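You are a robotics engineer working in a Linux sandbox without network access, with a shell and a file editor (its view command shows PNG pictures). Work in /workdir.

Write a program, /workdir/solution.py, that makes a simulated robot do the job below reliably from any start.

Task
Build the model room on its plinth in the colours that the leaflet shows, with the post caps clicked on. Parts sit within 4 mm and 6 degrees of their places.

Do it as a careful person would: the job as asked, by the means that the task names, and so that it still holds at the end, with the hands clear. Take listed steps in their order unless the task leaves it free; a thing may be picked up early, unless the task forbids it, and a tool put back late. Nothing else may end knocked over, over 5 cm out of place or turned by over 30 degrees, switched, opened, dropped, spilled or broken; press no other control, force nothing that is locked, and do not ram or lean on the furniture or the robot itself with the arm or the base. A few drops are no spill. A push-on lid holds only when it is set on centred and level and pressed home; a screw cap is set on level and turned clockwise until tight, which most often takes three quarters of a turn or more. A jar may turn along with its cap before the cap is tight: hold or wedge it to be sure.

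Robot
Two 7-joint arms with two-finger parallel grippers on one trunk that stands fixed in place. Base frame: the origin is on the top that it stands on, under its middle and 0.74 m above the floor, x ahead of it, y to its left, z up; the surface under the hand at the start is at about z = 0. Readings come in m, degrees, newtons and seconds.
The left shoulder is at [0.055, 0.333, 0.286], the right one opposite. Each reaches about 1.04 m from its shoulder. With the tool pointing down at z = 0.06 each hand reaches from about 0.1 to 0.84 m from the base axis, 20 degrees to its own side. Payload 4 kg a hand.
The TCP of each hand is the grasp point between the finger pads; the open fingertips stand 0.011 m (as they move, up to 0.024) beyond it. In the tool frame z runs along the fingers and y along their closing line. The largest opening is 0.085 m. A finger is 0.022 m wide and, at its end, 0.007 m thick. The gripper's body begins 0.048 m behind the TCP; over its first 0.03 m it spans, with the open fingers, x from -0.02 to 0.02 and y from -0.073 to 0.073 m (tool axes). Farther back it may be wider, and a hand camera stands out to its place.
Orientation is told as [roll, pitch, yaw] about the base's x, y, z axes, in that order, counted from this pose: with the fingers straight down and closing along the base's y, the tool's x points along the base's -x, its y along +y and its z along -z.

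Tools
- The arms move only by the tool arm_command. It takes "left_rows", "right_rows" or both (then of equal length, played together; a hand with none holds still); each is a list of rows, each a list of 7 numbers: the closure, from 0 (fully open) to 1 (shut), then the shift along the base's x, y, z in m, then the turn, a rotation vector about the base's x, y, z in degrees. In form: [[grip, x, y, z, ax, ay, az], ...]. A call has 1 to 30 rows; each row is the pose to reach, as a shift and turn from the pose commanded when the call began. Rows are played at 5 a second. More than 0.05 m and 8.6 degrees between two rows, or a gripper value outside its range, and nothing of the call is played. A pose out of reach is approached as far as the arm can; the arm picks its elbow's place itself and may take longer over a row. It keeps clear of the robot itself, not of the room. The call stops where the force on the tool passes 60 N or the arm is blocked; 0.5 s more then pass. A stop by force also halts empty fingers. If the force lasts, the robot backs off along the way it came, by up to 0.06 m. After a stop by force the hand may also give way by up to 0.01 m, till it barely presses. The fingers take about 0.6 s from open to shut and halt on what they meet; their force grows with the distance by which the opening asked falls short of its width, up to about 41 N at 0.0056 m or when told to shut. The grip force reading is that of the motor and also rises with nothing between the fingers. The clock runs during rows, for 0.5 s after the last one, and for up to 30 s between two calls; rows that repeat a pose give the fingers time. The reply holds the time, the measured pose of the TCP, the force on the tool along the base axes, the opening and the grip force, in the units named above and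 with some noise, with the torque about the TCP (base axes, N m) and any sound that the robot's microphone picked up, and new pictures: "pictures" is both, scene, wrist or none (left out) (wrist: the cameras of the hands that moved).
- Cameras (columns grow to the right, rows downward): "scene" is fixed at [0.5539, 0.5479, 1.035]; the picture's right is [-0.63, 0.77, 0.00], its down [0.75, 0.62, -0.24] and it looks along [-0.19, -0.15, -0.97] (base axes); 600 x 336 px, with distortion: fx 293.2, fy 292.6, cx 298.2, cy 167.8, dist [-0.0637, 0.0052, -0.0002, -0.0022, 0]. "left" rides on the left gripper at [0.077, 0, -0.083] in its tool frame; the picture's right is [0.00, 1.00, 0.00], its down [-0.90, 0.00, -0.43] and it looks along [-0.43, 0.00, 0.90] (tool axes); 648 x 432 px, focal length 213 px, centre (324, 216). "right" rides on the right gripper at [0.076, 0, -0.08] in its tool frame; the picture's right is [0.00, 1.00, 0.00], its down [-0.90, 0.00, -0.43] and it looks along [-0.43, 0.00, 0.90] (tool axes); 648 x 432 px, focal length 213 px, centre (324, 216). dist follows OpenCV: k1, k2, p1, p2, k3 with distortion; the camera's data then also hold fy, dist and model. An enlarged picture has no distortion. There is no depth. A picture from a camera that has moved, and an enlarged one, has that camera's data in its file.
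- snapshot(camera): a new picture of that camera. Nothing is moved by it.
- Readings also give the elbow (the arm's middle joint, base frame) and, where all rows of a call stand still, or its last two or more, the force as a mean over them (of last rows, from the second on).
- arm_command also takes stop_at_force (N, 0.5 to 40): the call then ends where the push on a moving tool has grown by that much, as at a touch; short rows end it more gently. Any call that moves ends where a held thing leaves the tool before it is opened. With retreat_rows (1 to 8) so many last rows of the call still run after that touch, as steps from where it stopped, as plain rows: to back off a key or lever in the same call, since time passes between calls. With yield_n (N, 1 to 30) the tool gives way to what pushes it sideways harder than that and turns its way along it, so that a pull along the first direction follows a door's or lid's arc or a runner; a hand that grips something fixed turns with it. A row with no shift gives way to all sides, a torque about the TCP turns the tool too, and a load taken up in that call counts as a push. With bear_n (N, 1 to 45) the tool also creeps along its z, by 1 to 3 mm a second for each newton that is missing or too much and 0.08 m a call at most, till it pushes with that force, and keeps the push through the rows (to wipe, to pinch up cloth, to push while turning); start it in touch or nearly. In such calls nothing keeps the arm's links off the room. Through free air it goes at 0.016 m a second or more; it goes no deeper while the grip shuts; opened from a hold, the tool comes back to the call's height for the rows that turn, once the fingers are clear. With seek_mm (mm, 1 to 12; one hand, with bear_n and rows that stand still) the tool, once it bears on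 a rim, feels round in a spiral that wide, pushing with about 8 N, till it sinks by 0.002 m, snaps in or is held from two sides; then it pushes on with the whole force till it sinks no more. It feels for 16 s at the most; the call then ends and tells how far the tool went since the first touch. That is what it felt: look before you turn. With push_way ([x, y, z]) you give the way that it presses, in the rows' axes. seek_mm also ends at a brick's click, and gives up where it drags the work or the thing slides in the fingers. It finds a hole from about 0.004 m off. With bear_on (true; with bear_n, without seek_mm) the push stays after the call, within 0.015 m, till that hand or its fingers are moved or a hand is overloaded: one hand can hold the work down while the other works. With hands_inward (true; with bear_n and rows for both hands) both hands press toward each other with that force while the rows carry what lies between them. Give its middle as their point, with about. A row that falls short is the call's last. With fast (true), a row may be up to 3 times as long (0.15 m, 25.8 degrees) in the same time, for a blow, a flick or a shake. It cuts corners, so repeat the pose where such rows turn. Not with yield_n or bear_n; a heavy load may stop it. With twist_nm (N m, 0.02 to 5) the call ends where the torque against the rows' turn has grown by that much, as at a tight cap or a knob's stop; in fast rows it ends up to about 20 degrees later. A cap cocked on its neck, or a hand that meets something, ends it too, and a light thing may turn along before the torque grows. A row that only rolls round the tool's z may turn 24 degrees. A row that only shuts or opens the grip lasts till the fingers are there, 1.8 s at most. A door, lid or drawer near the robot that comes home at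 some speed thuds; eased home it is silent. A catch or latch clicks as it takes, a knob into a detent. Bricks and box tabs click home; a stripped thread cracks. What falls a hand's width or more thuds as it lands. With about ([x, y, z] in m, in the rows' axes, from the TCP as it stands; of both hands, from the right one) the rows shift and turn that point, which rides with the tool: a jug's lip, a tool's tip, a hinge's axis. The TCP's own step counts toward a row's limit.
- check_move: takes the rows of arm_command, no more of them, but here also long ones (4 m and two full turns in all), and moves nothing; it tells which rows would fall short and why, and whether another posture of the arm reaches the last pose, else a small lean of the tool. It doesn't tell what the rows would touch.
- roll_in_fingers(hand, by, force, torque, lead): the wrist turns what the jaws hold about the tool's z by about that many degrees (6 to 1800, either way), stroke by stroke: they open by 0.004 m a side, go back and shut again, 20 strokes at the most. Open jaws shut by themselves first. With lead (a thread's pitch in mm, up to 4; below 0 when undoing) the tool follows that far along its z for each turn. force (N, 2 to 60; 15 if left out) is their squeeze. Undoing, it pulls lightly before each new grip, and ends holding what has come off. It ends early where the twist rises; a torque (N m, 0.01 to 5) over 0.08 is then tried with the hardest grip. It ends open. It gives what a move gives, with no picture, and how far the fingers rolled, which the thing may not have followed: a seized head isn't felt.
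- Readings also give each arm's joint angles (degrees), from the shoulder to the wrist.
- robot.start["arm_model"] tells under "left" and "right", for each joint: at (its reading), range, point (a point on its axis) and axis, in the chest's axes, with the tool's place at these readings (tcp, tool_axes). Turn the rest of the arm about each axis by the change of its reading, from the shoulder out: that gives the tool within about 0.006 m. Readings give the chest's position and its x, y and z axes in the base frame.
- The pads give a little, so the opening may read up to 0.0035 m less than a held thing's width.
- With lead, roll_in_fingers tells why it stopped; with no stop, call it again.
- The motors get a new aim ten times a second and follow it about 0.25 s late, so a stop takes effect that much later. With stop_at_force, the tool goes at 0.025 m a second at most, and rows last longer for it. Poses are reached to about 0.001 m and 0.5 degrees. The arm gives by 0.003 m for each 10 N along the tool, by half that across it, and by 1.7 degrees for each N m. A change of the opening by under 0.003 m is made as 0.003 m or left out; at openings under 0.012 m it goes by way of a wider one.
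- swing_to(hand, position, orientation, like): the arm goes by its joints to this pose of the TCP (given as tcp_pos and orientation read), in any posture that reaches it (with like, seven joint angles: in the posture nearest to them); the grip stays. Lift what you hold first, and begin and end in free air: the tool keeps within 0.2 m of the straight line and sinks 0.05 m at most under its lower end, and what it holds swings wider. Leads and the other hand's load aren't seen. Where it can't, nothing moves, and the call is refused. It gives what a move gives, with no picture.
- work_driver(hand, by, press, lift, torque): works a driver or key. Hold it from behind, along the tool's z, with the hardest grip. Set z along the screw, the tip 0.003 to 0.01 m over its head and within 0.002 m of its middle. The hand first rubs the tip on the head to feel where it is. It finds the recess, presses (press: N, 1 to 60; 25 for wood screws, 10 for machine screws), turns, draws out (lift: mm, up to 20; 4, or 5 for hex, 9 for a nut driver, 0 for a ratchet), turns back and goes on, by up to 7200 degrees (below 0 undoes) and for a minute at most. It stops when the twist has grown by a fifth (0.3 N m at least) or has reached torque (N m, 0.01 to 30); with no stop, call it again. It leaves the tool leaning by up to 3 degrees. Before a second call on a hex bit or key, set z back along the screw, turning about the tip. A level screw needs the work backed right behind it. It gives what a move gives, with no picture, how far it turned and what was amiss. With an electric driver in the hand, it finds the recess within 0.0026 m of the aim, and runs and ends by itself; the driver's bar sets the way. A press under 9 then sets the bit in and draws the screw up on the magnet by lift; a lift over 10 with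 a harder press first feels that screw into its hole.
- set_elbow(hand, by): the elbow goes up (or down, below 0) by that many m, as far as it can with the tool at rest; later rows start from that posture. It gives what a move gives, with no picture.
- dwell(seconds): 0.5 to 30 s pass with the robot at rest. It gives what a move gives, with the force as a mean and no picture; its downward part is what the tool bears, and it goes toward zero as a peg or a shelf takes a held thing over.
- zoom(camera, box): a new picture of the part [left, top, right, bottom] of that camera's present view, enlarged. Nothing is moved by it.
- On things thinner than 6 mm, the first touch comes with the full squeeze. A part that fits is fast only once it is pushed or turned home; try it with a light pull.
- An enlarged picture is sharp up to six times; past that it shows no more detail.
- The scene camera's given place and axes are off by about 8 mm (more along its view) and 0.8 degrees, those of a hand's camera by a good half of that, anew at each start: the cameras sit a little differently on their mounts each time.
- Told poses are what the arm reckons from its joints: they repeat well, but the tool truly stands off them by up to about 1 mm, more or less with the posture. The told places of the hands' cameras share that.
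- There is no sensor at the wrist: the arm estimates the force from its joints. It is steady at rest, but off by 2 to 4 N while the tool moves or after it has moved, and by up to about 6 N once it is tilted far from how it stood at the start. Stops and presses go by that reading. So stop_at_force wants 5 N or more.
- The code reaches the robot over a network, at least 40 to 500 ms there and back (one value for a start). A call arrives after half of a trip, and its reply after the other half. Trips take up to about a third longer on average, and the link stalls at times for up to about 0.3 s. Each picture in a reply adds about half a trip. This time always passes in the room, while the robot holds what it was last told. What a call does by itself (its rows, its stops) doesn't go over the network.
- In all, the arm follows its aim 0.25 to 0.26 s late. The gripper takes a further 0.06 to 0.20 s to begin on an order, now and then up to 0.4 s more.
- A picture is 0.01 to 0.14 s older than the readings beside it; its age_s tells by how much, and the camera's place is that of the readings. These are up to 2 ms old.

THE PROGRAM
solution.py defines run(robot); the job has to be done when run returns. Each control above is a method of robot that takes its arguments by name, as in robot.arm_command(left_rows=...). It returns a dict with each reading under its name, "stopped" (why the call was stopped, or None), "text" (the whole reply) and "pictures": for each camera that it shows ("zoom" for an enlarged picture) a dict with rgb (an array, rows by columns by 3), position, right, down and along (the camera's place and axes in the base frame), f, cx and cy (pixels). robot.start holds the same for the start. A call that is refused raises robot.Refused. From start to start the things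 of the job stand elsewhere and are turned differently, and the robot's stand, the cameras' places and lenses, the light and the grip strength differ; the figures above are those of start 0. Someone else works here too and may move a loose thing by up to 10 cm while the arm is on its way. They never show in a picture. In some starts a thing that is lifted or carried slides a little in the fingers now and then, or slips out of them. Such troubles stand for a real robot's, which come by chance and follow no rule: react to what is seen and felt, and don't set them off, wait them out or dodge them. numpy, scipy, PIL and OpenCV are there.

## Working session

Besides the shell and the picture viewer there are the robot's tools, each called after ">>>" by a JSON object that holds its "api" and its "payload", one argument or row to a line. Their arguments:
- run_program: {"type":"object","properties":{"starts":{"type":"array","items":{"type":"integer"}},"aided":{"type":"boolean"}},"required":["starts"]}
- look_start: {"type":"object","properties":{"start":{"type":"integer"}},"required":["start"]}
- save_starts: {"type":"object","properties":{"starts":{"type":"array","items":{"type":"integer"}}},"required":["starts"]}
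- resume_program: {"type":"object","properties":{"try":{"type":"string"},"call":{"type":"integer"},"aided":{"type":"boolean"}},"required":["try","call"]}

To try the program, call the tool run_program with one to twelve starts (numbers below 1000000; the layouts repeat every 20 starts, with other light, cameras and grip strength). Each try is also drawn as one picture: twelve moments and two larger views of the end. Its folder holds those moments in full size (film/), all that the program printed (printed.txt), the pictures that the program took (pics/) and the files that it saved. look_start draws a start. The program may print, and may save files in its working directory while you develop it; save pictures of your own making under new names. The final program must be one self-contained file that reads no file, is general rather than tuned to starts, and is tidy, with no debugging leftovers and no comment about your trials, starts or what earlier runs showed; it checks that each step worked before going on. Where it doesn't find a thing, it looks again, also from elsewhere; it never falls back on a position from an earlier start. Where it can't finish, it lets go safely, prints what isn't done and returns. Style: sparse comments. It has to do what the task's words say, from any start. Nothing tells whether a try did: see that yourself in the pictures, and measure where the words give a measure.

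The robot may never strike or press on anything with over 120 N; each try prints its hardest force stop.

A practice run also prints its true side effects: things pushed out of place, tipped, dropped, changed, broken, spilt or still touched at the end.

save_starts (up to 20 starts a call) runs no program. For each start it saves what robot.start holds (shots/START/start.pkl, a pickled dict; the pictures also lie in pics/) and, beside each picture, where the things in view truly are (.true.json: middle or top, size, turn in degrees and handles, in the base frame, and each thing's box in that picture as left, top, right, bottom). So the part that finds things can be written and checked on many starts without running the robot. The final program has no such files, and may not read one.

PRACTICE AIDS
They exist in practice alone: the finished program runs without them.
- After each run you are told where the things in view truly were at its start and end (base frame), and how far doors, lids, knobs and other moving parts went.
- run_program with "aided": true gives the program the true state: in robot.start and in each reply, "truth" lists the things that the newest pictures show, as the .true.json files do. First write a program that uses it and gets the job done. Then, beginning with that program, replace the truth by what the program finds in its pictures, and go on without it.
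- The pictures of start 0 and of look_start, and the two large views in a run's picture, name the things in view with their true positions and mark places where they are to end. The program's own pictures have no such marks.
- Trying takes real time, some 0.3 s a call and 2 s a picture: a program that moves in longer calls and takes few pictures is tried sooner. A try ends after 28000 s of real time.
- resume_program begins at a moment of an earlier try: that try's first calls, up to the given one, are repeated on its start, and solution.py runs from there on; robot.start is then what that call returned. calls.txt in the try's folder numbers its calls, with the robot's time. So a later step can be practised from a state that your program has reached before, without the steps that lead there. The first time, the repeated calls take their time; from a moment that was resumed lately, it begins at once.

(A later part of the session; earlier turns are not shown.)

```bash
cd /workdir && cat dev/src/p4_arm.py dev/src/p5_plan.py
```

```text
# ---------------------------------------------------------------- the arms

class Link:
    """The robot with its latest readings."""

    def __init__(self, robot):
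        self.robot, self.now, self.clicks = robot, dict(robot.start), 0

    def call(self, tool, **arguments):
        try:
            reply = getattr(self.robot, tool)(**arguments)
        except self.robot.Refused as refusal:
            raise Trouble(f'{tool} was refused: {refusal}') from refusal
        if 'left_tcp_pos' in reply:
            self.now = reply
        self.clicks += any(sound in str(reply.get('heard')) for sound in ('snap', 'click'))
        return reply


def split_pose(R):
    """Tool axes as a lean (a rotation vector) and a yaw."""
    lean = swing(-Z, R[:, 2])
    return rotvec(lean), heading(lean.T @ R @ DOWN @ X)


def join_pose(lean, yaw):
    return turn(lean, np.linalg.norm(lean)) @ tool_down(yaw)


# In degrees: the bends of elbow and wrist, the last joint, and what is left before the wrist would bend backward.
Posture = collections.namedtuple('Posture', 'bend flex roll unflipped elbow')


class Arm:
    def __init__(self, link, side):
        self.link, self.side, self.mirror = link, side, 1 if side == 'left' else -1
        start = link.robot.start
        model = start['arm_model'][side]
        joints = np.array(model['point']) + start['chest position']
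        self.shoulder = np.array([*joints[0, :2], joints[1, 2]])
        self.upper, self.fore = np.linalg.norm(joints[3] - joints[1]), np.linalg.norm(joints[5] - joints[3])
        self.wrist = np.linalg.norm(np.array(model['tcp']) - model['point'][5])
        self.aim, self.settled, self.stuck = self.pose, 1, False
        self.opening, self.holding = WIDE_OPEN, False
        self.camera = Camera(start['pictures'][side], self.pose)
        self.rigid = wrist_boxes() + CAMERA_HOUSING.at(self.camera.mount)
        self.rigid_skin = self.rigid.skin(14 * MM)
        self.skins = {}

    def reading(self, name):
        return np.array(self.link.now[f'{self.side}_{name}'], float)

    @property
    def pose(self):
        R = Rotation.from_euler('xyz', self.reading('orientation'), degrees=True).as_matrix()
        return frame(self.reading('tcp_pos'), R @ DOWN)

    @property
    def width(self):
        return float(self.reading('grip_width'))

    def front(self):
        """The fingers and the palm as they stand."""
        return (finger_boxes(self.width) + palm_boxes(self.width)).at(self.pose)

    def skin(self, opening):
        """Points on the fingers, and on the rest of the hand."""
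        key = round(opening / MM)
        if key not in self.skins:
            self.skins[key] = (finger_boxes(key * MM).skin(4.5 * MM),
                               np.vstack([palm_boxes(key * MM).skin(10 * MM), self.rigid_skin]))
        return self.skins[key]

    def radius(self, p):
        return np.linalg.norm((p - self.shoulder)[:2])

    def azimuth(self, p):
        return heading(p - self.shoulder)

    def posture(self, T):
        """The arm with the tool at this pose and the elbow up."""
        tool = T[:3, 2]
        reach = T[:3, 3] - self.wrist * tool - self.shoulder
        d = np.linalg.norm(reach)
        bend = np.degrees(np.arccos(np.clip((d * d - self.upper ** 2 - self.fore ** 2) / (2 * self.upper * self.fore), -1, 1)))
        rise = np.arccos(np.clip((d * d + self.upper ** 2 - self.fore ** 2) / (2 * d * self.upper), -1, 1))
        hinge = unit(np.cross(Z, reach))
        elbow = self.upper * (np.cos(rise) * reach + np.sin(rise) * np.cross(reach, hinge)) / d
        forearm = unit(reach - elbow)
        flexing = np.cross(forearm, tool)
        axis = unit(flexing + 0.25 * hinge)
        roll = np.degrees(np.arctan2(-axis @ T[:3, 0], -axis @ T[:3, 1]))
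        unflipped = 6 + np.degrees(flexing @ hinge + np.linalg.norm(np.cross(flexing, hinge)))
        return Posture(bend, angle(forearm, tool), roll, unflipped, self.shoulder + elbow)

    def ease(self, T):
        """Degrees left to the nearest joint limit; below 0 the pose is out of reach."""
        bend, flex, roll, unflipped, _ = self.posture(T)
        return min(2 * (141.5 - bend), bend - 18, 112 - flex, 163 - abs(roll), unflipped)

    def rows(self, poses):
        closure = 1.0 if self.holding else 1 - self.opening / WIDE_OPEN
        return [[float(v) for v in (closure, *(T[:3, 3] - self.aim[:3, 3]), *rotvec(T[:3, :3] @ self.aim[:3, :3].T))]
                for T in poses]

    def line(self, goals, step=0.04):
        return [T for a, b in zip([self.aim, *goals], goals) for T in steps(a, b, step)]

    def play(self, poses, **options):
        """Plays the poses; False where the arm was stopped."""
        while poses:
            count = 30
            for i, T in enumerate(poses[:30]):
                if gap(self.aim, T)[1] > 165:
                    count = i
                    break
            batch, poses, begun = poses[:count], poses[count:], self.aim
            reply = self.link.call('arm_command', **{f'{self.side}_rows': self.rows(batch)}, pictures='none', **options)
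            self.track(reply, begun, batch, 'bear_n' in options)
            if self.holding and (self.width < 3 * MM or 'left the tool' in str(reply['stopped'])):
                self.holding, self.opening = False, self.width
                raise Dropped('the part slipped out of the fingers')
            if reply['stopped'] or (poses and np.any(np.greater(gap(self.aim, poses[0]), (0.049, 8.5)))):
                return False
        return True

    def track(self, reply, begun, batch, pressing):
        """Keeps an estimate of the commanded pose, which the rows count from."""
        pose = self.pose
        if "row's line" in str(reply['stopped']):
            along = [blend(a, b, t) for a, b in zip([begun] + batch, batch) for t in np.linspace(0, 1, 21)]
            self.aim, self.settled = min(along, key=lambda T: np.linalg.norm(T[:3, 3] - pose[:3, 3])), 1
        elif reply['stopped'] or pressing or np.any(np.greater(gap(pose, batch[-1]), (4 * MM, 2))):
            self.aim, self.settled = pose, 0
        elif np.linalg.norm(self.reading('wrist_force')) > 5.5:
            self.aim = batch[-1]
        else:
            self.settled += 1
            self.aim = blend(batch[-1], pose, max(0.25, 1 / self.settled))

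    def move(self, *goals, step=0.04, **options):
        return self.play(self.line(goals, step), **options)

    def reach(self, *goals, step=0.04, **options):
        """Moves and makes sure that the hand got there."""
        if not self.move(*goals, step=step, **options) or np.any(np.greater(gap(self.pose, goals[-1]), (5 * MM, 3))):
            raise Trouble(f'the {self.side} hand did not get where it was sent')

    def feel(self, goal, force, step=0.004):
        """Moves slowly; False where it meets something first."""
        return self.move(goal, step=step, stop_at_force=force)

    def touch(self, goal):
        """Goes on to the goal; True where it comes to bear on something first. A stop may be false, so it is tested."""
        way = unit(goal[:3, 3] - self.aim[:3, 3])
        for _ in range(5):
            self.feel(goal, 7)
            stopped = self.pose
            if (goal - stopped)[:3, 3] @ way < 2 * MM:
                return False
            self.move(shifted(self.aim, 2 * MM * way))
            if (self.pose - stopped)[:3, 3] @ way < 1.2 * MM:
                break
        return True

    def sink(self, goals):
        """Goes down by way of the goals; False once the hand lags, which shows a touch sooner than the force does."""
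        lag = 0.0
        for i, goal in enumerate(goals):
            height, asked = self.pose[2, 3], self.aim[2, 3] - goal[2, 3]
            free = self.feel(goal, 9)
            lag += (i > 0) * (asked - height + self.pose[2, 3])
            if not free or lag > 1.3 * MM:
                return False
        return True

    def seek(self):
        self.play([self.aim] * 2, bear_n=12, seek_mm=3, push_way=[0, 0, -1])

    def tip(self):
        return apply(self.pose, fingertip(self.width) * Z)

    def press(self, force, over):
        """Pushes down from a touch, up to that force or a click, with the fingertips kept over a point.

        The arm gives sideways under load, so each step steers it back. Returns how high the fingertips stood at the end.
        """
        start, clicks = shifted(self.aim, (over - self.tip()) * (1, 1, 0)), self.link.clicks
        for _ in range(24):
            aside = np.clip(0.7 * (over - self.tip()), -MM, MM) + self.aim[:3, 3] - start[:3, 3]
            goal = shifted(start, np.r_[np.clip(aside[:2], -8 * MM, 8 * MM), self.aim[2, 3] - start[2, 3] - 2.5 * MM])
            if not self.play([goal]):
                break
            self.aim = goal
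            if self.link.clicks > clicks or self.reading('wrist_force')[2] > force:
                break
        height = self.tip()[2]
        self.move(start, shifted(start, 0.025 * Z), step=0.008)
        return height

    def open(self, opening):
        if self.holding or abs(opening - self.opening) > 2 * MM:
            self.opening, self.holding = min(opening, WIDE_OPEN), False
            self.play([self.aim])

    def grip(self):
        self.opening = 0.0
        self.play([self.aim])
        self.holding = self.width > 3 * MM
        return self.width

    def route(self, start, goal, winding):
        """A way in front of the arm's own column and clear of the trunk, with the yaw wound the given way."""
        (lean0, yaw0), (lean1, yaw1) = split_pose(start[:3, :3]), split_pose(goal[:3, :3])
        out0, out1 = self.azimuth(start[:3, 3]), self.azimuth(goal[:3, 3])
        twist = wrap(yaw1 - yaw0)
        twist -= winding * 360 * np.sign(twist)
        n = int(np.ceil(max(gap(start, goal)[0] / 0.036, np.hypot(twist, np.linalg.norm(lean1 - lean0)) / 7.6, 1)))
        poses = []
        for t in np.arange(1, n + 1) / n:
            p = start[:3, 3] + t * (goal[:3, 3] - start[:3, 3])
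            if abs(out1 - out0) > 120:
                radius = (1 - t) * self.radius(start[:3, 3]) + t * self.radius(goal[:3, 3])
                p[:2] = (self.shoulder + radius * bearing(out0 + t * (out1 - out0)))[:2]
            for axis, radius in ((self.shoulder, 0.27), (np.zeros(3), 0.15)):
                p = kept_off(p, axis, min(apart(start, axis), apart(goal, axis), radius))
            poses.append(frame(p, join_pose(lean0 + t * (lean1 - lean0), yaw0 + t * twist)))
        return poses

    def winding(self, start, goal):
        """0 or 1: the way round that keeps the last joint off its stop."""
        joint = self.reading('joint angles')[6] * self.mirror
        first = self.posture(start).roll
        if abs(first) > 120 and abs(joint) > 100 and gap(start, self.aim)[1] < 30 and first * joint < 0:
            first -= 360 * np.sign(first)
        ends = []
        for winding in (0, 1):
            rolls = [first] + [self.posture(T).roll for T in self.route(start, goal, winding)[::-3][::-1]]
            ends.append(abs(np.unwrap(rolls, period=360)[-1]))
        return int(ends[1] < ends[0])

    def sag(self):
        return self.posture(self.pose).elbow[2] - self.reading('elbow')[2]

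    def twisted(self):
        """Near its own column the arm may drift into a posture that runs a joint against its stop."""
        joints = self.reading('joint angles')
        flipped = joints[1] < -20 and abs(joints[0] * self.mirror + self.azimuth(self.aim[:3, 3])) > 90
        return self.stuck or flipped or abs(joints[0]) > 150 or self.sag() > 0.12

    def untwist(self):
        """Swings back to the usual posture, high up and with the upper arm upright, where the hand hardly has to move."""
        self.stuck = False
        self.move(shifted(self.aim, max(0.0, 0.35 - self.aim[2, 3]) * Z))
        for out in (np.clip(self.azimuth(self.aim[:3, 3]), -15, 15), 35 * self.mirror):
            wrist = self.shoulder + 0.305 * bearing(out) + 0.375 * Z
            goal = frame(wrist + self.wrist * self.aim[:3, 2], self.aim[:3, :3])
            roll = self.posture(goal).roll
            goal = turned(goal, turn(Z, roll - np.clip(roll, -120, 120)), wrist)
            self.move(*self.route(self.aim, goal, self.winding(self.aim, goal)))
            bend, flex, roll = self.posture(goal)[:3]
            with contextlib.suppress(Trouble):
                self.link.call('swing_to', hand=self.side, position=goal[:3, 3].tolist(),
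                               orientation=Rotation.from_matrix(goal[:3, :3] @ DOWN).as_euler('xyz', degrees=True).tolist(),
                               like=np.array([-out * self.mirror, 0, 0, bend, 0, flex, roll * self.mirror]).tolist())
                self.aim, self.settled = self.pose, 0
                return

    def raise_elbow(self):
        if self.sag() > 0.05:
            self.link.call('set_elbow', hand=self.side, by=float(self.sag()))
            self.settled = 0


# ---------------------------------------------------------------- choosing how to hold a part

TRAY, BARE_TRAY = 9.5 * MM, 7 * MM  # with its ribs, and without


def cheapest(options):
    return min(options, key=lambda option: option[0], default=(np.inf, None))


class Room:
    """What a hand has to keep clear of: boxes, the table, and patches of tray near the work."""

    def __init__(self, boxes, trays=None, tray_height=TRAY):
        self.boxes, self.trays, self.tray_height = boxes, trays, tray_height

    def around(self, point, tray_height=TRAY):
        return Room(self.boxes.near(point, 0.4), self.trays, tray_height)

    def along(self, shift):
        """What is in the way of a hand that is to go on by this shift."""
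        return Room(sum(((self.boxes + TRUNK).at(frame(-share * shift)) for share in (0, 0.7, 1.4)), Boxes()))

    def height(self, points):
        above = points[:, 2].copy()
        low = above < TRAY + 4 * MM
        if self.trays and low.any():
            above[low] -= self.tray_height * (self.trays.query(points[low, :2])[0] < 2.5 * MM)
        return above.min()

    def distance(self, points, limit=0.03):
        low, high = points.min(0) - limit, points.max(0) + limit
        extent = np.einsum('nij,nj->ni', np.abs(self.boxes.R), self.boxes.half)
        least = limit
        for i in np.flatnonzero(np.all((self.boxes.centre + extent > low) & (self.boxes.centre - extent < high), 1)):
            near = points[np.all(np.abs(points - self.boxes.centre[i]) < extent[i] + least, 1)]
            if len(near):
                least = min(least, self.boxes.only(i).distance(near).min())
        return least

    def strain(self, arm, T, opening, way=Z, rises=(0, 0.02, 0.05)):
        """The cost of bringing the hand to this pose along the way; infinite where it cannot be there."""
        ease = arm.ease(T)
        if ease < 1:
            return np.inf
        fingers, body = (apply(T, points) for points in arm.skin(opening))
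        if self.height(fingers) < 1.2 * MM or body[:, 2].min() < 12 * MM:
            return np.inf
        slack, margin = 1.0, (5 if self.tray_height else 2) * MM
        for rise in rises:
            slack = min(slack, 2 * (self.distance(fingers + rise * way) - 1.2 * MM), self.distance(body + rise * way) - margin)
            if slack < 0:
                return np.inf
        ease = min(ease, arm.ease(shifted(T, 0.1 * way)))
        if ease < 1:
            return np.inf
        return (2 * np.exp(-slack / (4 * MM)) + 2 * np.exp(-ease / 6) + 2 * ramp(body[:, 2].min(), 0.05, 0.012)
                + (angle(T[:3, 2], -Z) / 30) ** 2)


class Grip:
    def __init__(self, shape, R, spot, bite, width):
        self.width, self.across = width * MM, abs(R[2, 1]) > 0.5
        tip = fingertip(self.width)
        self.tool = frame(np.array(spot) * MM + (bite * MM - tip) * R[:, 2], R)
        pad = np.array([(x, self.width / 2 - 1.2 * MM, z) for x in np.arange(-10, 11, 2) * MM
                        for z in tip - np.arange(0.5, 37, 1) * MM])
        self.touch = np.count_nonzero(shape.boxes.distance(apply(self.tool, pad)) < 0)
        self.cost = 0.0


@functools.cache
def grips(shape):
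    """Ways to hold the shape, best first; its flips give the others."""
    length, thickness, height = shape.size / MM
    pitches = [p * s for p in (0, 5, 10, 15, 20, 25, 32, 40, 48, 56) for s in (1, -1)][1:]
    steep = [p * s for p in range(65, 160, 10) for s in (1, -1)]
    if shape is CAP:
        bites = (7.5, 6, 4.5, 3, 1.5, 0, -1.5)
        ways = list(itertools.product(pitches + steep, [(0, 0, -2)], bites))
        ways += itertools.product(pitches[:7], [(-6, 0, -2), (6, 0, -2)], bites)
    elif shape is POST:
        ways = itertools.product(pitches + steep[:8], [(0, 0, z) for z in (44, 20, 0)], (24, 16, 9, 5, 2))
    elif shape is RAIL:
        ways = itertools.product(pitches[:15], [(x, 0, 0) for x in (0, -15, 15, -30, 30)], (5, 3.5, 2, 0.5, -1, -2.5))
    else:
        spots = [(x, 0, height / 2 - 12) for x in (0, -12, 12, -25, 25, -45, 45)]
        ways = list(itertools.product(pitches + steep[:6], spots, (18, 11, 4, 0) if shape.kind == 'wall' else (13, 10, 4, 1, -2)))
        ways += itertools.product((150, 165, 180, 195, 210), [(0, 0, 12 - height / 2)], (10, 4))
    found = [Grip(shape, tool_down(0, pitch), spot, bite, thickness) for pitch, spot, bite in ways]
    if length > 100:
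        ways = itertools.product((0, 180), pitches[:11], (0, -18, 18, -45, 45), (9, 6, 4.5, 3, 1.6, 0.5, -1.5, -3.3))
        found += [Grip(shape, turn(X, 90) @ tool_down(yaw, pitch), (x, 0, 0), bite, height) for yaw, pitch, x, bite in ways]
    for across in (False, True):
        family = [grip for grip in found if grip.across == across and grip.touch]
        for grip in family:
            share = grip.touch / max(other.touch for other in family)
            middle = grip.tool[:3, 3] + 0.012 * grip.tool[:3, 2]
            lever = abs(middle[0]) / {'wall': 0.004, 'dado': 0.008}.get(shape.kind, 0.025)
            grip.cost = -3 * np.log(share) + lever + (shape is POST) * abs(middle[2] - 0.032) / 0.04
            if shape.kind == 'wall':  # a swivel shows only while the camera sees the wall's end face
                grip.cost += 2 * ramp(abs(apply(grip.tool, np.array([77, 0, -83]) * MM)[0]) - length / 2 * MM, 0.025, 0.01)
    return sorted((grip for grip in found if grip.touch > 8), key=lambda grip: grip.cost)


def helper_grips(shape):
    """Holds on an end of a part, with the part upright when the hand is level and its camera is underneath."""
    if shape is POST:
        grip = Grip(shape, axes(Y, X), (0, 0, -42), 10, 22)
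    else:
        grip = Grip(shape, axes(Y, X), (-65, 0, 0), 36, shape.size[1] / MM)
    return [flip @ grip.tool for flip in shape.flips]


def approach(T):
    """The way out from a grip: as nearly upward as the pads allow."""
    return unit(Z - T[2, 1] * T[:3, 1])


def hand_turns(arm, point):
    """Tool axes for reaching down to the point, upright or leaning a little."""
    leans = [np.eye(3)] + [turn(bearing(arm.azimuth(point) + side), by) for by in (12, 24) for side in range(0, 360, 90)]
    return [lean @ tool_down(yaw) for lean in leans for yaw in range(0, 360, 15)]


def choose_touch(arm, room, point, above=6 * MM):
    """The cheapest (cost, tool pose) with the shut fingertips on the point, and room for them from that height up."""
    options = [frame(point - fingertip(0) * R[:, 2], R) for R in hand_turns(arm, point)]
    return cheapest((room.strain(arm, shifted(T, above * Z), 0) + gap(T, arm.aim)[1] / 180 + angle(T[:3, 2], -Z) / 6, T)
                    for T in options)


def choose_shove(arm, room, thing, shift):
    """A tool pose and an opening that put the shut fingers, or else one finger, just behind the part; None if there is none."""
    points, way = apply(thing.pose, thing.shape.skin), unit(shift)
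    aside, options = (points - points.mean(0)) @ np.cross(Z, way), []
    for off in np.unique(np.round(np.array([-0.35, 0, 0.35]) * np.ptp(aside), 2)):
        lane = points[np.abs(aside - off) < 0.012]
        rear = lane[lane @ way < (lane @ way).min() + 4 * MM].mean(0)
        for (opening, behind), R in itertools.product(((0, 0.021), (0, 0.014), (0.07, 0.01), (0.07, 0.005)), hand_turns(arm, rear)):
            if not opening or abs(R[:, 1] @ way) > 0.9:
                middle = rear - behind * way + opening / 2 * np.sign(R[:, 1] @ way) * R[:, 1]
                cost = 20 * abs(off) + 0.01 / behind + angle(R[:, 2], -Z) / 6 + gap(frame(R=R), arm.aim)[1] / 180
                options.append((cost, frame(middle - fingertip(opening) * R[:, 2], R), opening))
    room = Room(room.along(shift).boxes + thing.shape.boxes.at(thing.pose))
    return next((option[1:] for option in sorted(options, key=lambda option: option[0]) if room.strain(arm, *option[1:]) < np.inf), None)


def choose_shift(arm, plinth, clutter, parts):
    """The shortest way for the plinth, clear of the clutter, to where the hand has room over the model and beside it."""
    places = apply(plinth, np.array([T[:3, 3] for _, _, T in STEPS[:5]]))
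    middles = np.reshape([part.pose[:3, 3] * (1, 1, 0) for part in parts], (-1, 3))
    base = PLINTH.boxes.at(plinth)
    clutter = clutter[base.distance(clutter) < 0.21]

    def cost(shift):
        cramped = max(0, *(least - arm.radius(p + shift) for least, p in zip((0.225, 0.225, 0.225, 0.252, 0.252), places)))
        to_model = np.linalg.norm((middles[:, None] - places - shift)[..., :2], axis=2).min(1)
        crowded = np.maximum(0.08 - to_model, 0.042 - base.distance(middles - shift)).clip(0).sum()
        return 5 * cramped + 2 * crowded + np.linalg.norm(shift)

    options = [(cost(np.zeros(3)), np.zeros(3))]
    for degrees in range(-88, 89, 4):
        for shift in np.arange(0.01, 0.2, 0.004)[:, None] * bearing(arm.azimuth(plinth[:3, 3]) + degrees):
            if np.count_nonzero(base.distance(clutter - shift) < 5 * MM) > 2:
                break
            options.append((cost(shift), shift))
    return cheapest(options)[1]


def nudges(thing, boxes):
    """(cost, shift) for short moves of a part that stay clear of the boxes; pushed across, a narrow part may roll."""
    def gaps(shift):
        return boxes.distances(apply(thing.pose, thing.shape.skin) + shift).min(1)

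    along, least = heading(thing.pose[:3, thing.shape.size.argmax()]), np.minimum(gaps(0), 2 * MM) - 2 * MM
    for side, length in [*itertools.product((0, 180), (0.025, 0.05)), *itertools.product((90, -90), (0.02, 0.04))]:
        shift = length * bearing(along + side)
        if all(np.all(gaps(share * shift) > least) for share in np.linspace(0.1, 1, 10)):
            yield 20 * length + 3 * (side in (90, -90)), shift


def choose_grip(arm, room, shape, pose, afterwards, shunned):
    """The cheapest (cost, pose of the part, grip, opening) for which afterwards(grip) has a finite cost too."""
    options = []
    for flip in shape.flips:
        for grip in grips(shape):
            T = pose @ flip @ grip.tool
            if T[2, 2] < -0.5 and abs(T[2, 1]) < 0.8:
                options.append((grip.cost + (np.degrees(np.arccos(min(1, -T[2, 2]))) / 30) ** 2, len(options), flip, grip, T))
    best, later = None, {}
    for bound, _, flip, grip, T in sorted(options):
        if best and bound >= best[0]:
            break
        if later.get(grip, 0) + bound >= (best[0] if best else np.inf):
            continue
        cost, opening = min((room.strain(arm, T, opening, approach(T)) + extra, opening) for extra, opening in (
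            (0, min(grip.width + 16 * MM, WIDE_OPEN)), (1, grip.width + 8 * MM)))
        shut = apply(T, arm.skin(grip.width)[0])
        if cost == np.inf or room.height(shut) < 1.2 * MM or room.distance(shut) < 0.5 * MM:
            continue
        if grip not in later:
            later[grip] = afterwards(grip)
        cost += grip.cost + later[grip] + sum(3.0 for S in shunned if np.all(np.less(gap(S, T), (12 * MM, 25))))
        if cost < (best[0] if best else np.inf):
            best = cost, pose @ flip, grip, opening
    return best
```

```bash
cd /workdir && cat dev/src/p6_job.py
```

```text
# ---------------------------------------------------------------- looking round the table

LOOKOUT = 0.205
BORDER = Boxes.spans((-95, 95, 61, 95, 0, 22), (-95, -61, -95, 95, 0, 22), (87, 95, -95, 95, 0, 22), (-95, 95, -95, -87, 0, 22))
ON_TABLE = leeway((25, 25, 0.4), (0.05, 0.05, 8))
FINE = (3, 2, 1.2, 1.2)


def outline(shape, pose, margin):
    return Boxes((0, 0, 0), shape.size / 2 + margin).at(pose).corners()[0]


def level_grid(middle, reach, step, height):
    ticks = np.arange(-reach, reach, step)
    return np.stack(np.meshgrid(ticks + middle[0], ticks + middle[1], [height]), -1)[:, :, 0]


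def levelled(pose):
    """The pose, turned so that its axis nearest to the vertical is vertical."""
    axis = pose[:3, np.abs(pose[2, :3]).argmax()]
    return turned(pose, swing(axis, Z * np.sign(axis[2])), pose[:3, 3])


class Bench:
    """The arms, and what is known of the plinth and the parts."""

    def __init__(self, robot):
        self.link = Link(robot)
        self.arm, self.helper = Arm(self.link, 'left'), Arm(self.link, 'right')
        self.columns = sum((Boxes(arm.shoulder * (1, 1, 0.5), (0.06, 0.025, 0.2), turn(Z, a))
                            for arm in (self.arm, self.helper) for a in range(0, 180, 45)), Boxes())
        self.plinth = None
        self.built, self.loose, self.leads = {}, [], []
        self.stands, self.prop, self.other_hand, self.trays = Boxes(), Boxes(), Boxes(), ()
        self.held, self.sweeps, self.overview = None, 0, []

    def look(self, points=None, arm=None):
        arm = arm or self.arm
        if points is None:
            picture = self.link.call('snapshot', camera=arm.side)['pictures'][arm.side]
        else:
            picture = self.link.call('zoom', camera=arm.side, box=arm.camera.frame_box(arm.pose, points))['pictures']['zoom']
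        return View(picture, arm.camera, arm.front())

    def structure(self, without=None):
        return sum((shape.boxes.at(self.plinth @ T) for name, (shape, T) in self.built.items() if name != without), Boxes())

    def screens(self, without=None, quality=0.0):
        """All known things but the plinth and one loose or built part."""
        return sum((thing.shape.boxes.at(thing.pose) for thing in self.loose if thing is not without and thing.quality > quality),
                   self.structure(without) + self.other_hand)

    def room(self, without=None, wary=True):
        boxes = self.columns + self.prop + (self.stands + TRUNK if wary else Boxes())
        if self.plinth is not None:
            boxes = boxes + PLINTH.boxes.at(self.plinth) + self.screens(without, 0.0 if wary else 0.8)
        return Room(boxes, cKDTree(self.trays) if len(self.trays) else None)

    def unaccounted(self):
        """The shapes of which fewer are built in, held or seen well than the model needs."""
        shapes = [part[0] for part in (self.held, *self.built.values()) if part]
        shapes += [thing.shape for thing in self.loose if thing.quality > 0.75]
        return [shape for shape in PARTS if shapes.count(shape) < sum(step[1] is shape for step in STEPS)]

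    def travel(self, goal, arm=None):
        """Up, across at the lowest clear height, and down to the goal."""
        arm = arm or self.arm
        if arm.twisted() and self.helper.aim[2, 2] < -0.5 and gap(arm.aim, goal)[0] > 0.012:
            arm.untwist()
        start, winding = arm.aim, arm.winding(arm.aim, goal)
        distance, degrees = gap(start, goal)
        if distance < 0.012 and degrees < 6:
            return arm.reach(goal)
        points = np.vstack([skin[::2] for skin in arm.skin(max(arm.opening, arm.width))])
        if self.held and arm is self.arm:
            part = apply(self.held[1], self.held[0].skin)
            points = np.vstack([points, part, part - 0.02 * goal[2, :3]])
        height, room = max(start[2, 3], goal[2, 3]), self.room()
        route = arm.route(*(shifted(T, (height - T[2, 3]) * Z) for T in (start, goal)), winding)
        unseen = 0.17 if POST in self.unaccounted() else 0.08
        lift, floor = 0.0, unseen if apart(start, goal[:3, 3]) > 0.06 else 0.03
        for T in route:
            low = apply(T, points)
            low = low[low[:, 2] < min(low[:, 2].min() + 0.15, 0.2)]
            while len(low) and lift < 0.3 and (low[:, 2].min() + lift < floor or room.distance(low + lift * Z) < 0.018):
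                lift += 0.01
        route = [shifted(T, lift * Z) for T in route]
        arm.move(shifted(start, (height + lift - start[2, 3]) * Z), *route, goal)
        arm.stuck = np.any(np.greater(gap(arm.pose, goal), (5 * MM, 3)))
        if arm.stuck:
            raise Trouble(f'the {arm.side} hand did not get where it was sent')
        arm.raise_elbow()

    def vantage(self, place, yaw, height=LOOKOUT):
        """The hand over the place, or as near to that as it can be; at yaw 0 the camera is on the far side."""
        arm = self.arm
        out = arm.azimuth(place)
        p = arm.shoulder * (1, 1, 0) + np.clip(arm.radius(place), 0.22, 0.64) * bearing(out) + height * Z
        return frame(kept_off(p, np.zeros(3), 0.15), tool_down(out + 180 + yaw))

    def circle(self, place, points, yaws=(-115, 0, 115), height=LOOKOUT):
        """Views of the points from several sides."""
        views, roll = [], self.arm.posture(self.arm.aim).roll
        for yaw in sorted(yaws, reverse=roll < 0):
            self.travel(self.vantage(place, yaw, height))
            views.append(self.look(points))
        return views

    def park(self, arm):
        yaw = np.clip(-arm.posture(arm.aim).roll, -120, 120)
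        self.travel(frame(arm.shoulder * (1, 1, 0) + (0.3, 0, 0.33), tool_down(180 + yaw)), arm)

    def spot_plinth(self):
        """A first idea of where the plinth is."""
        pictures, arms = self.link.robot.start['pictures'], (self.arm, self.helper)
        views = [View(pictures[arm.side], arm.camera, arm.front()) for arm in arms]
        views.append(View(pictures['scene'], Camera(pictures['scene'])))
        for out in (0, 30, -30, None):
            guesses = [guess for view in views for guess in plinth_guesses(view) if guess[0] > 0.64]
            if guesses:
                return max(guesses, key=lambda guess: guess[0])[1]
            for arm in arms if out is not None else ():
                self.travel(frame(arm.shoulder * (1, 1, 0) + 0.34 * bearing(out) + 0.3 * Z, tool_down(out + 180)), arm)
            views = [self.look(arm=arm) for arm in arms]
        raise Trouble('the plinth is nowhere in sight')

    def set_up(self):
        """Picks the working arm, finds its camera's true place and colour cast on the plinth, and surveys the table."""
        place = self.spot_plinth()[:3, 3]
        self.arm, self.helper = sorted((self.arm, self.helper), key=lambda arm: arm.radius(place))
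        self.park(self.helper)
        for _ in range(4):
            self.travel(self.vantage(place, np.clip(-self.arm.posture(self.arm.aim).roll, -90, 90), 0.27))
            guesses = plinth_guesses(self.look())
            if not guesses:
                continue
            place = guesses[0][1][:3, 3]
            views = self.circle(place, outline(PLINTH, guesses[0][1], 0.02), (-135, -45, 45, 135))
            fit = Fit(PLINTH, guesses[0][1], views, ON_TABLE, reach=(16, 12, 9, 7, 5) + FINE, camera=self.arm.camera)
            if fit.score > 0.75:
                break
            self.arm.camera.error = np.eye(4)
        else:
            raise Trouble('the plinth could not be measured')
        self.plinth = fit.pose
        balance_on_plinth(views, self.plinth)
        self.sweep(views)

    def sweep(self, plinth_views=()):
        """Looks over the table, each time from other places, and notes where parts seem to be."""
        arm, centre = self.arm, self.plinth[:3, 3]
        span, outward = (54, 80, 45, 100)[self.sweeps % 4], 0.04 * (self.sweeps % 3)
        ends = np.clip(arm.azimuth(centre) + np.array([-span, span]), *sorted((-72 * arm.mirror, 110 * arm.mirror)))
        ends = sorted(ends, key=lambda out: abs(out - arm.azimuth(arm.aim[:3, 3])))
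        self.sweeps += 1
        self.overview = []
        for i, out in enumerate(np.linspace(*ends, 1 + round(np.ptp(ends) / 18))):
            radius = max(arm.radius(centre), 0.25) + (0.09 + outward) * (i % 2 == self.sweeps % 2)
            self.travel(self.vantage(arm.shoulder + radius * bearing(out), 0, 0.26))
            self.overview.append(self.look())
        if plinth_views:
            self.plinth = Fit(PLINTH, self.plinth, plinth_views + self.overview, ON_TABLE, reach=FINE, camera=arm.camera).pose
        self.leads = [fit for fit in self.detect(self.overview, centre, 0.5)
                      if fit.quality > 0.25 and 0.09 < arm.radius(fit.pose[:3, 3]) < 0.8 and fit.pose[0, 3] > -0.1
                      and apart(self.helper.aim, fit.pose[:3, 3]) > 0.2]
        for lead in self.leads:
            fresh = all(gap(lead.pose, thing.pose)[0] > 0.02 for thing in self.loose)
            if fresh and lead.quality > 0.75 and self.plausible(lead) and not self.over_plinth(lead):
                self.loose.append(lead)

    def clutter(self):
        """Points round the plinth where the last sweep did not show bare table, or where a part lies."""
        cells, plinth = level_grid(self.plinth[:3, 3], 0.52, 4 * MM, 0), PLINTH.boxes.at(self.plinth)
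        taken = share_seen(self.overview, 'table', cells, self.screens() + plinth) < 0.3
        cells = cells[ndimage.binary_opening(taken, np.ones((3, 3)))]
        parts = [apply(thing.pose, thing.shape.skin) * (1, 1, 0) for thing in self.loose]
        points = np.vstack([cells[plinth.distance(cells) > 0.012], *parts])
        return points[plinth.distance(points) > 5 * MM]

    def detect(self, views, centre, radius, hints=()):
        """Fits for all that looks like a loose part, best first; with those hidden, it looks again for what is lacking."""
        needed = [shape for shape in PARTS if any(shape is s and name not in self.built for name, s, _ in STEPS)]
        things, kept = [[(hint.shape, hint.pose)] for hint in hints if hint.shape in needed], []
        plinth = PLINTH.boxes.at(self.plinth)
        for shapes in filter(None, (needed, self.unaccounted())):
            known = sum((fit.shape.boxes.at(fit.pose) for fit in kept if fit.quality > 0.8), self.structure())
            hull = Hull(views, {shape.colour for shape in shapes}, centre, radius, BORDER.at(self.plinth) + known)
            fits = [best_fit(guesses, views, known + plinth) for guesses in candidates(hull, shapes) + things]
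            things, kept = [], distinct(kept + fits, self.structure() + plinth)
        return kept

    def inspect(self, place, height=LOOKOUT):
        """A close look at the parts round a place."""
        region = np.array([(x, y, z) for x in (-0.11, 0.11) for y in (-0.11, 0.11) for z in (0, 0.1)]) + place * (1, 1, 0)
        views = self.circle(place, region, height=height)
        self.track_plinth(views, needed=False)
        hints = [thing for thing in self.loose + self.leads if apart(thing.pose, place) < 0.1]
        found = [fit for fit in self.detect(views, place, 0.17, hints)
                 if fit.quality > 0.4 and (apart(fit.pose, place) < 0.1 or not self.over_plinth(fit))]
        self.loose = [thing for thing in self.loose if thing not in hints
                      and all(gap(thing.pose, fit.pose)[0] > 0.02 for fit in found)] + found
        for i, thing in enumerate(self.loose):
            if thing in found:
                self.loose[i] = self.refine(thing, views)
        self.loose = [thing for thing in self.loose if self.plausible(thing)
                      and thing.quality > (0.7 if thing.shape is CAP or self.over_plinth(thing) else 0.55)]
        doubtful = [fit for fit in hints + found if fit not in self.leads and not self.over_plinth(fit)]
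        self.leads = [lead for lead in self.leads + doubtful
                      if apart(lead.pose, place) > 0.04 and all(gap(lead.pose, thing.pose)[0] > 0.02 for thing in self.loose)]
        self.note_stands()
        cells = level_grid(place, 0.1, 2 * MM, TRAY)
        tray = ndimage.uniform_filter(share_seen(views, 'tray', cells, self.screens()), 3) > 0.6
        self.trays = cells[ndimage.binary_opening(tray, np.ones((4, 4)))][:, :2]

    def note_stands(self):
        """The block that the posts stand in is hard to see, but their row shows where it is."""
        feet = [thing.pose[:3, 3] * (1, 1, 0) for thing in self.loose if thing.shape is POST and thing.pose[2, 2] > 0.99]
        for foot, other in itertools.product(feet, feet + list(self.stands.centre * (1, 1, 0))):
            if abs(np.linalg.norm(other - foot) - 0.054) < 3 * MM and self.stands.distance(foot[None]) > 5 * MM:
                self.stands += Boxes.spans((-26, 26, -19, 19, 0, 27)).at(frame(foot, turn(Z, heading(other - foot))))

    def plausible(self, thing):
        """Whether the part is outside the robot and the table, with anything to bear it up; if not, it is not real."""
        points = apply(thing.pose, thing.shape.skin)
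        borne = points[:, 2].min() < 0.034 or self.screens(thing).distance(points).min() < 3 * MM
        return borne and points[:, 2].min() > -3.5 * MM and (self.columns + TRUNK).distance(thing.pose[None, :3, 3]) > 0

    def over_plinth(self, thing):
        """There the model's own white edges may pass for a part."""
        return np.abs(apply(inv(self.plinth), thing.pose[:3, 3])[:2]).max() < 0.1

    def refine(self, thing, views):
        """The part's pose with its neighbours taken into account; level, if that fits as well."""
        screens, shape = self.screens(thing) + PLINTH.boxes.at(self.plinth), thing.shape
        guesses = cap_guesses(thing.pose[:3, 3]) if shape is CAP else [thing.pose]
        if shape is POST and thing.pose[2, 2] < 0.99:
            guesses.append(thing.pose @ frame(R=turn(X, 180)))
        free = max((Fit(shape, T, views, leeway(8, 15), screens) for T in guesses),
                   key=lambda fit: fit.quality - angle(fit.pose[:3, 2], Z) / 1000)
        flat = frame(free.pose[:3, 3]) if shape is CAP else levelled(free.pose)
        level = Fit(shape, flat, views, leeway(5, np.where(np.abs(flat[2, :3]) > 0.9, 5, 0.05)), screens, (5,) + FINE)
        return level if level.quality > free.quality - (0.025 if shape is CAP else 0.18) else free

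    def track_plinth(self, views, needed=True, held=Boxes()):
        """Follows the plinth, which is loose; True if it is where it was thought to be."""
        fit = Fit(PLINTH, self.plinth, views, ON_TABLE, self.screens() + held, (7, 5) + FINE)
        if fit.score > 0.5 and fit.count > 60:
            if needed or gap(fit.pose, self.plinth)[0] > 2 * MM:
                self.plinth = fit.pose
            return True
        return False

    def find_plinth(self):
        """Looks for a plinth that has moved, with what stands on it."""
        was = self.plinth
        near = sorted(itertools.product((0, -0.025, 0.025), (0, -0.025, 0.025), (0, -16, 16, -32, 32)), key=np.linalg.norm)
        for yaw, height in ((0, 0.3), (90, 0.33), (-90, 0.33)):
            self.travel(self.vantage(was[:3, 3], yaw, height))
            view = self.look()
            held = self.held[0].boxes.at(self.arm.pose @ self.held[1]) if self.held else Boxes()
            seeds = [was] + [T @ frame(R=turn(Z, a)) for _, T in plinth_guesses(view)[:5] for a in range(0, 360, 90)]
            for x, y, degrees in near:
                for seed in (T for T in seeds if gap(T, was)[0] < 0.25):
                    guess = shifted(seed, (x, y, 0)) @ frame(R=turn(Z, degrees))
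                    for reach in ((14, 10, 7, 5, 3), (5,) + FINE):
                        fit = Fit(PLINTH, guess, [view], ON_TABLE, self.structure().at(guess @ inv(was)) + held, reach)
                        guess = fit.pose
                    if fit.score > 0.7 and fit.count > 100 and self.corner_fits(fit.pose, [view], held):
                        self.plinth = fit.pose
                        return
        raise Trouble('the plinth was not found again')

    def corner_fits(self, pose, views, held):
        """Whether the plinth shows its wide borders where this pose has them, not a quarter turn on."""
        poses = [pose @ frame(R=turn(Z, a)) for a in range(0, 360, 90)]
        scores = [Fit(PLINTH, T, views, ON_TABLE, self.structure().at(T @ inv(self.plinth)) + held, FINE).score for T in poses]
        return np.argmax(scores) == 0
```

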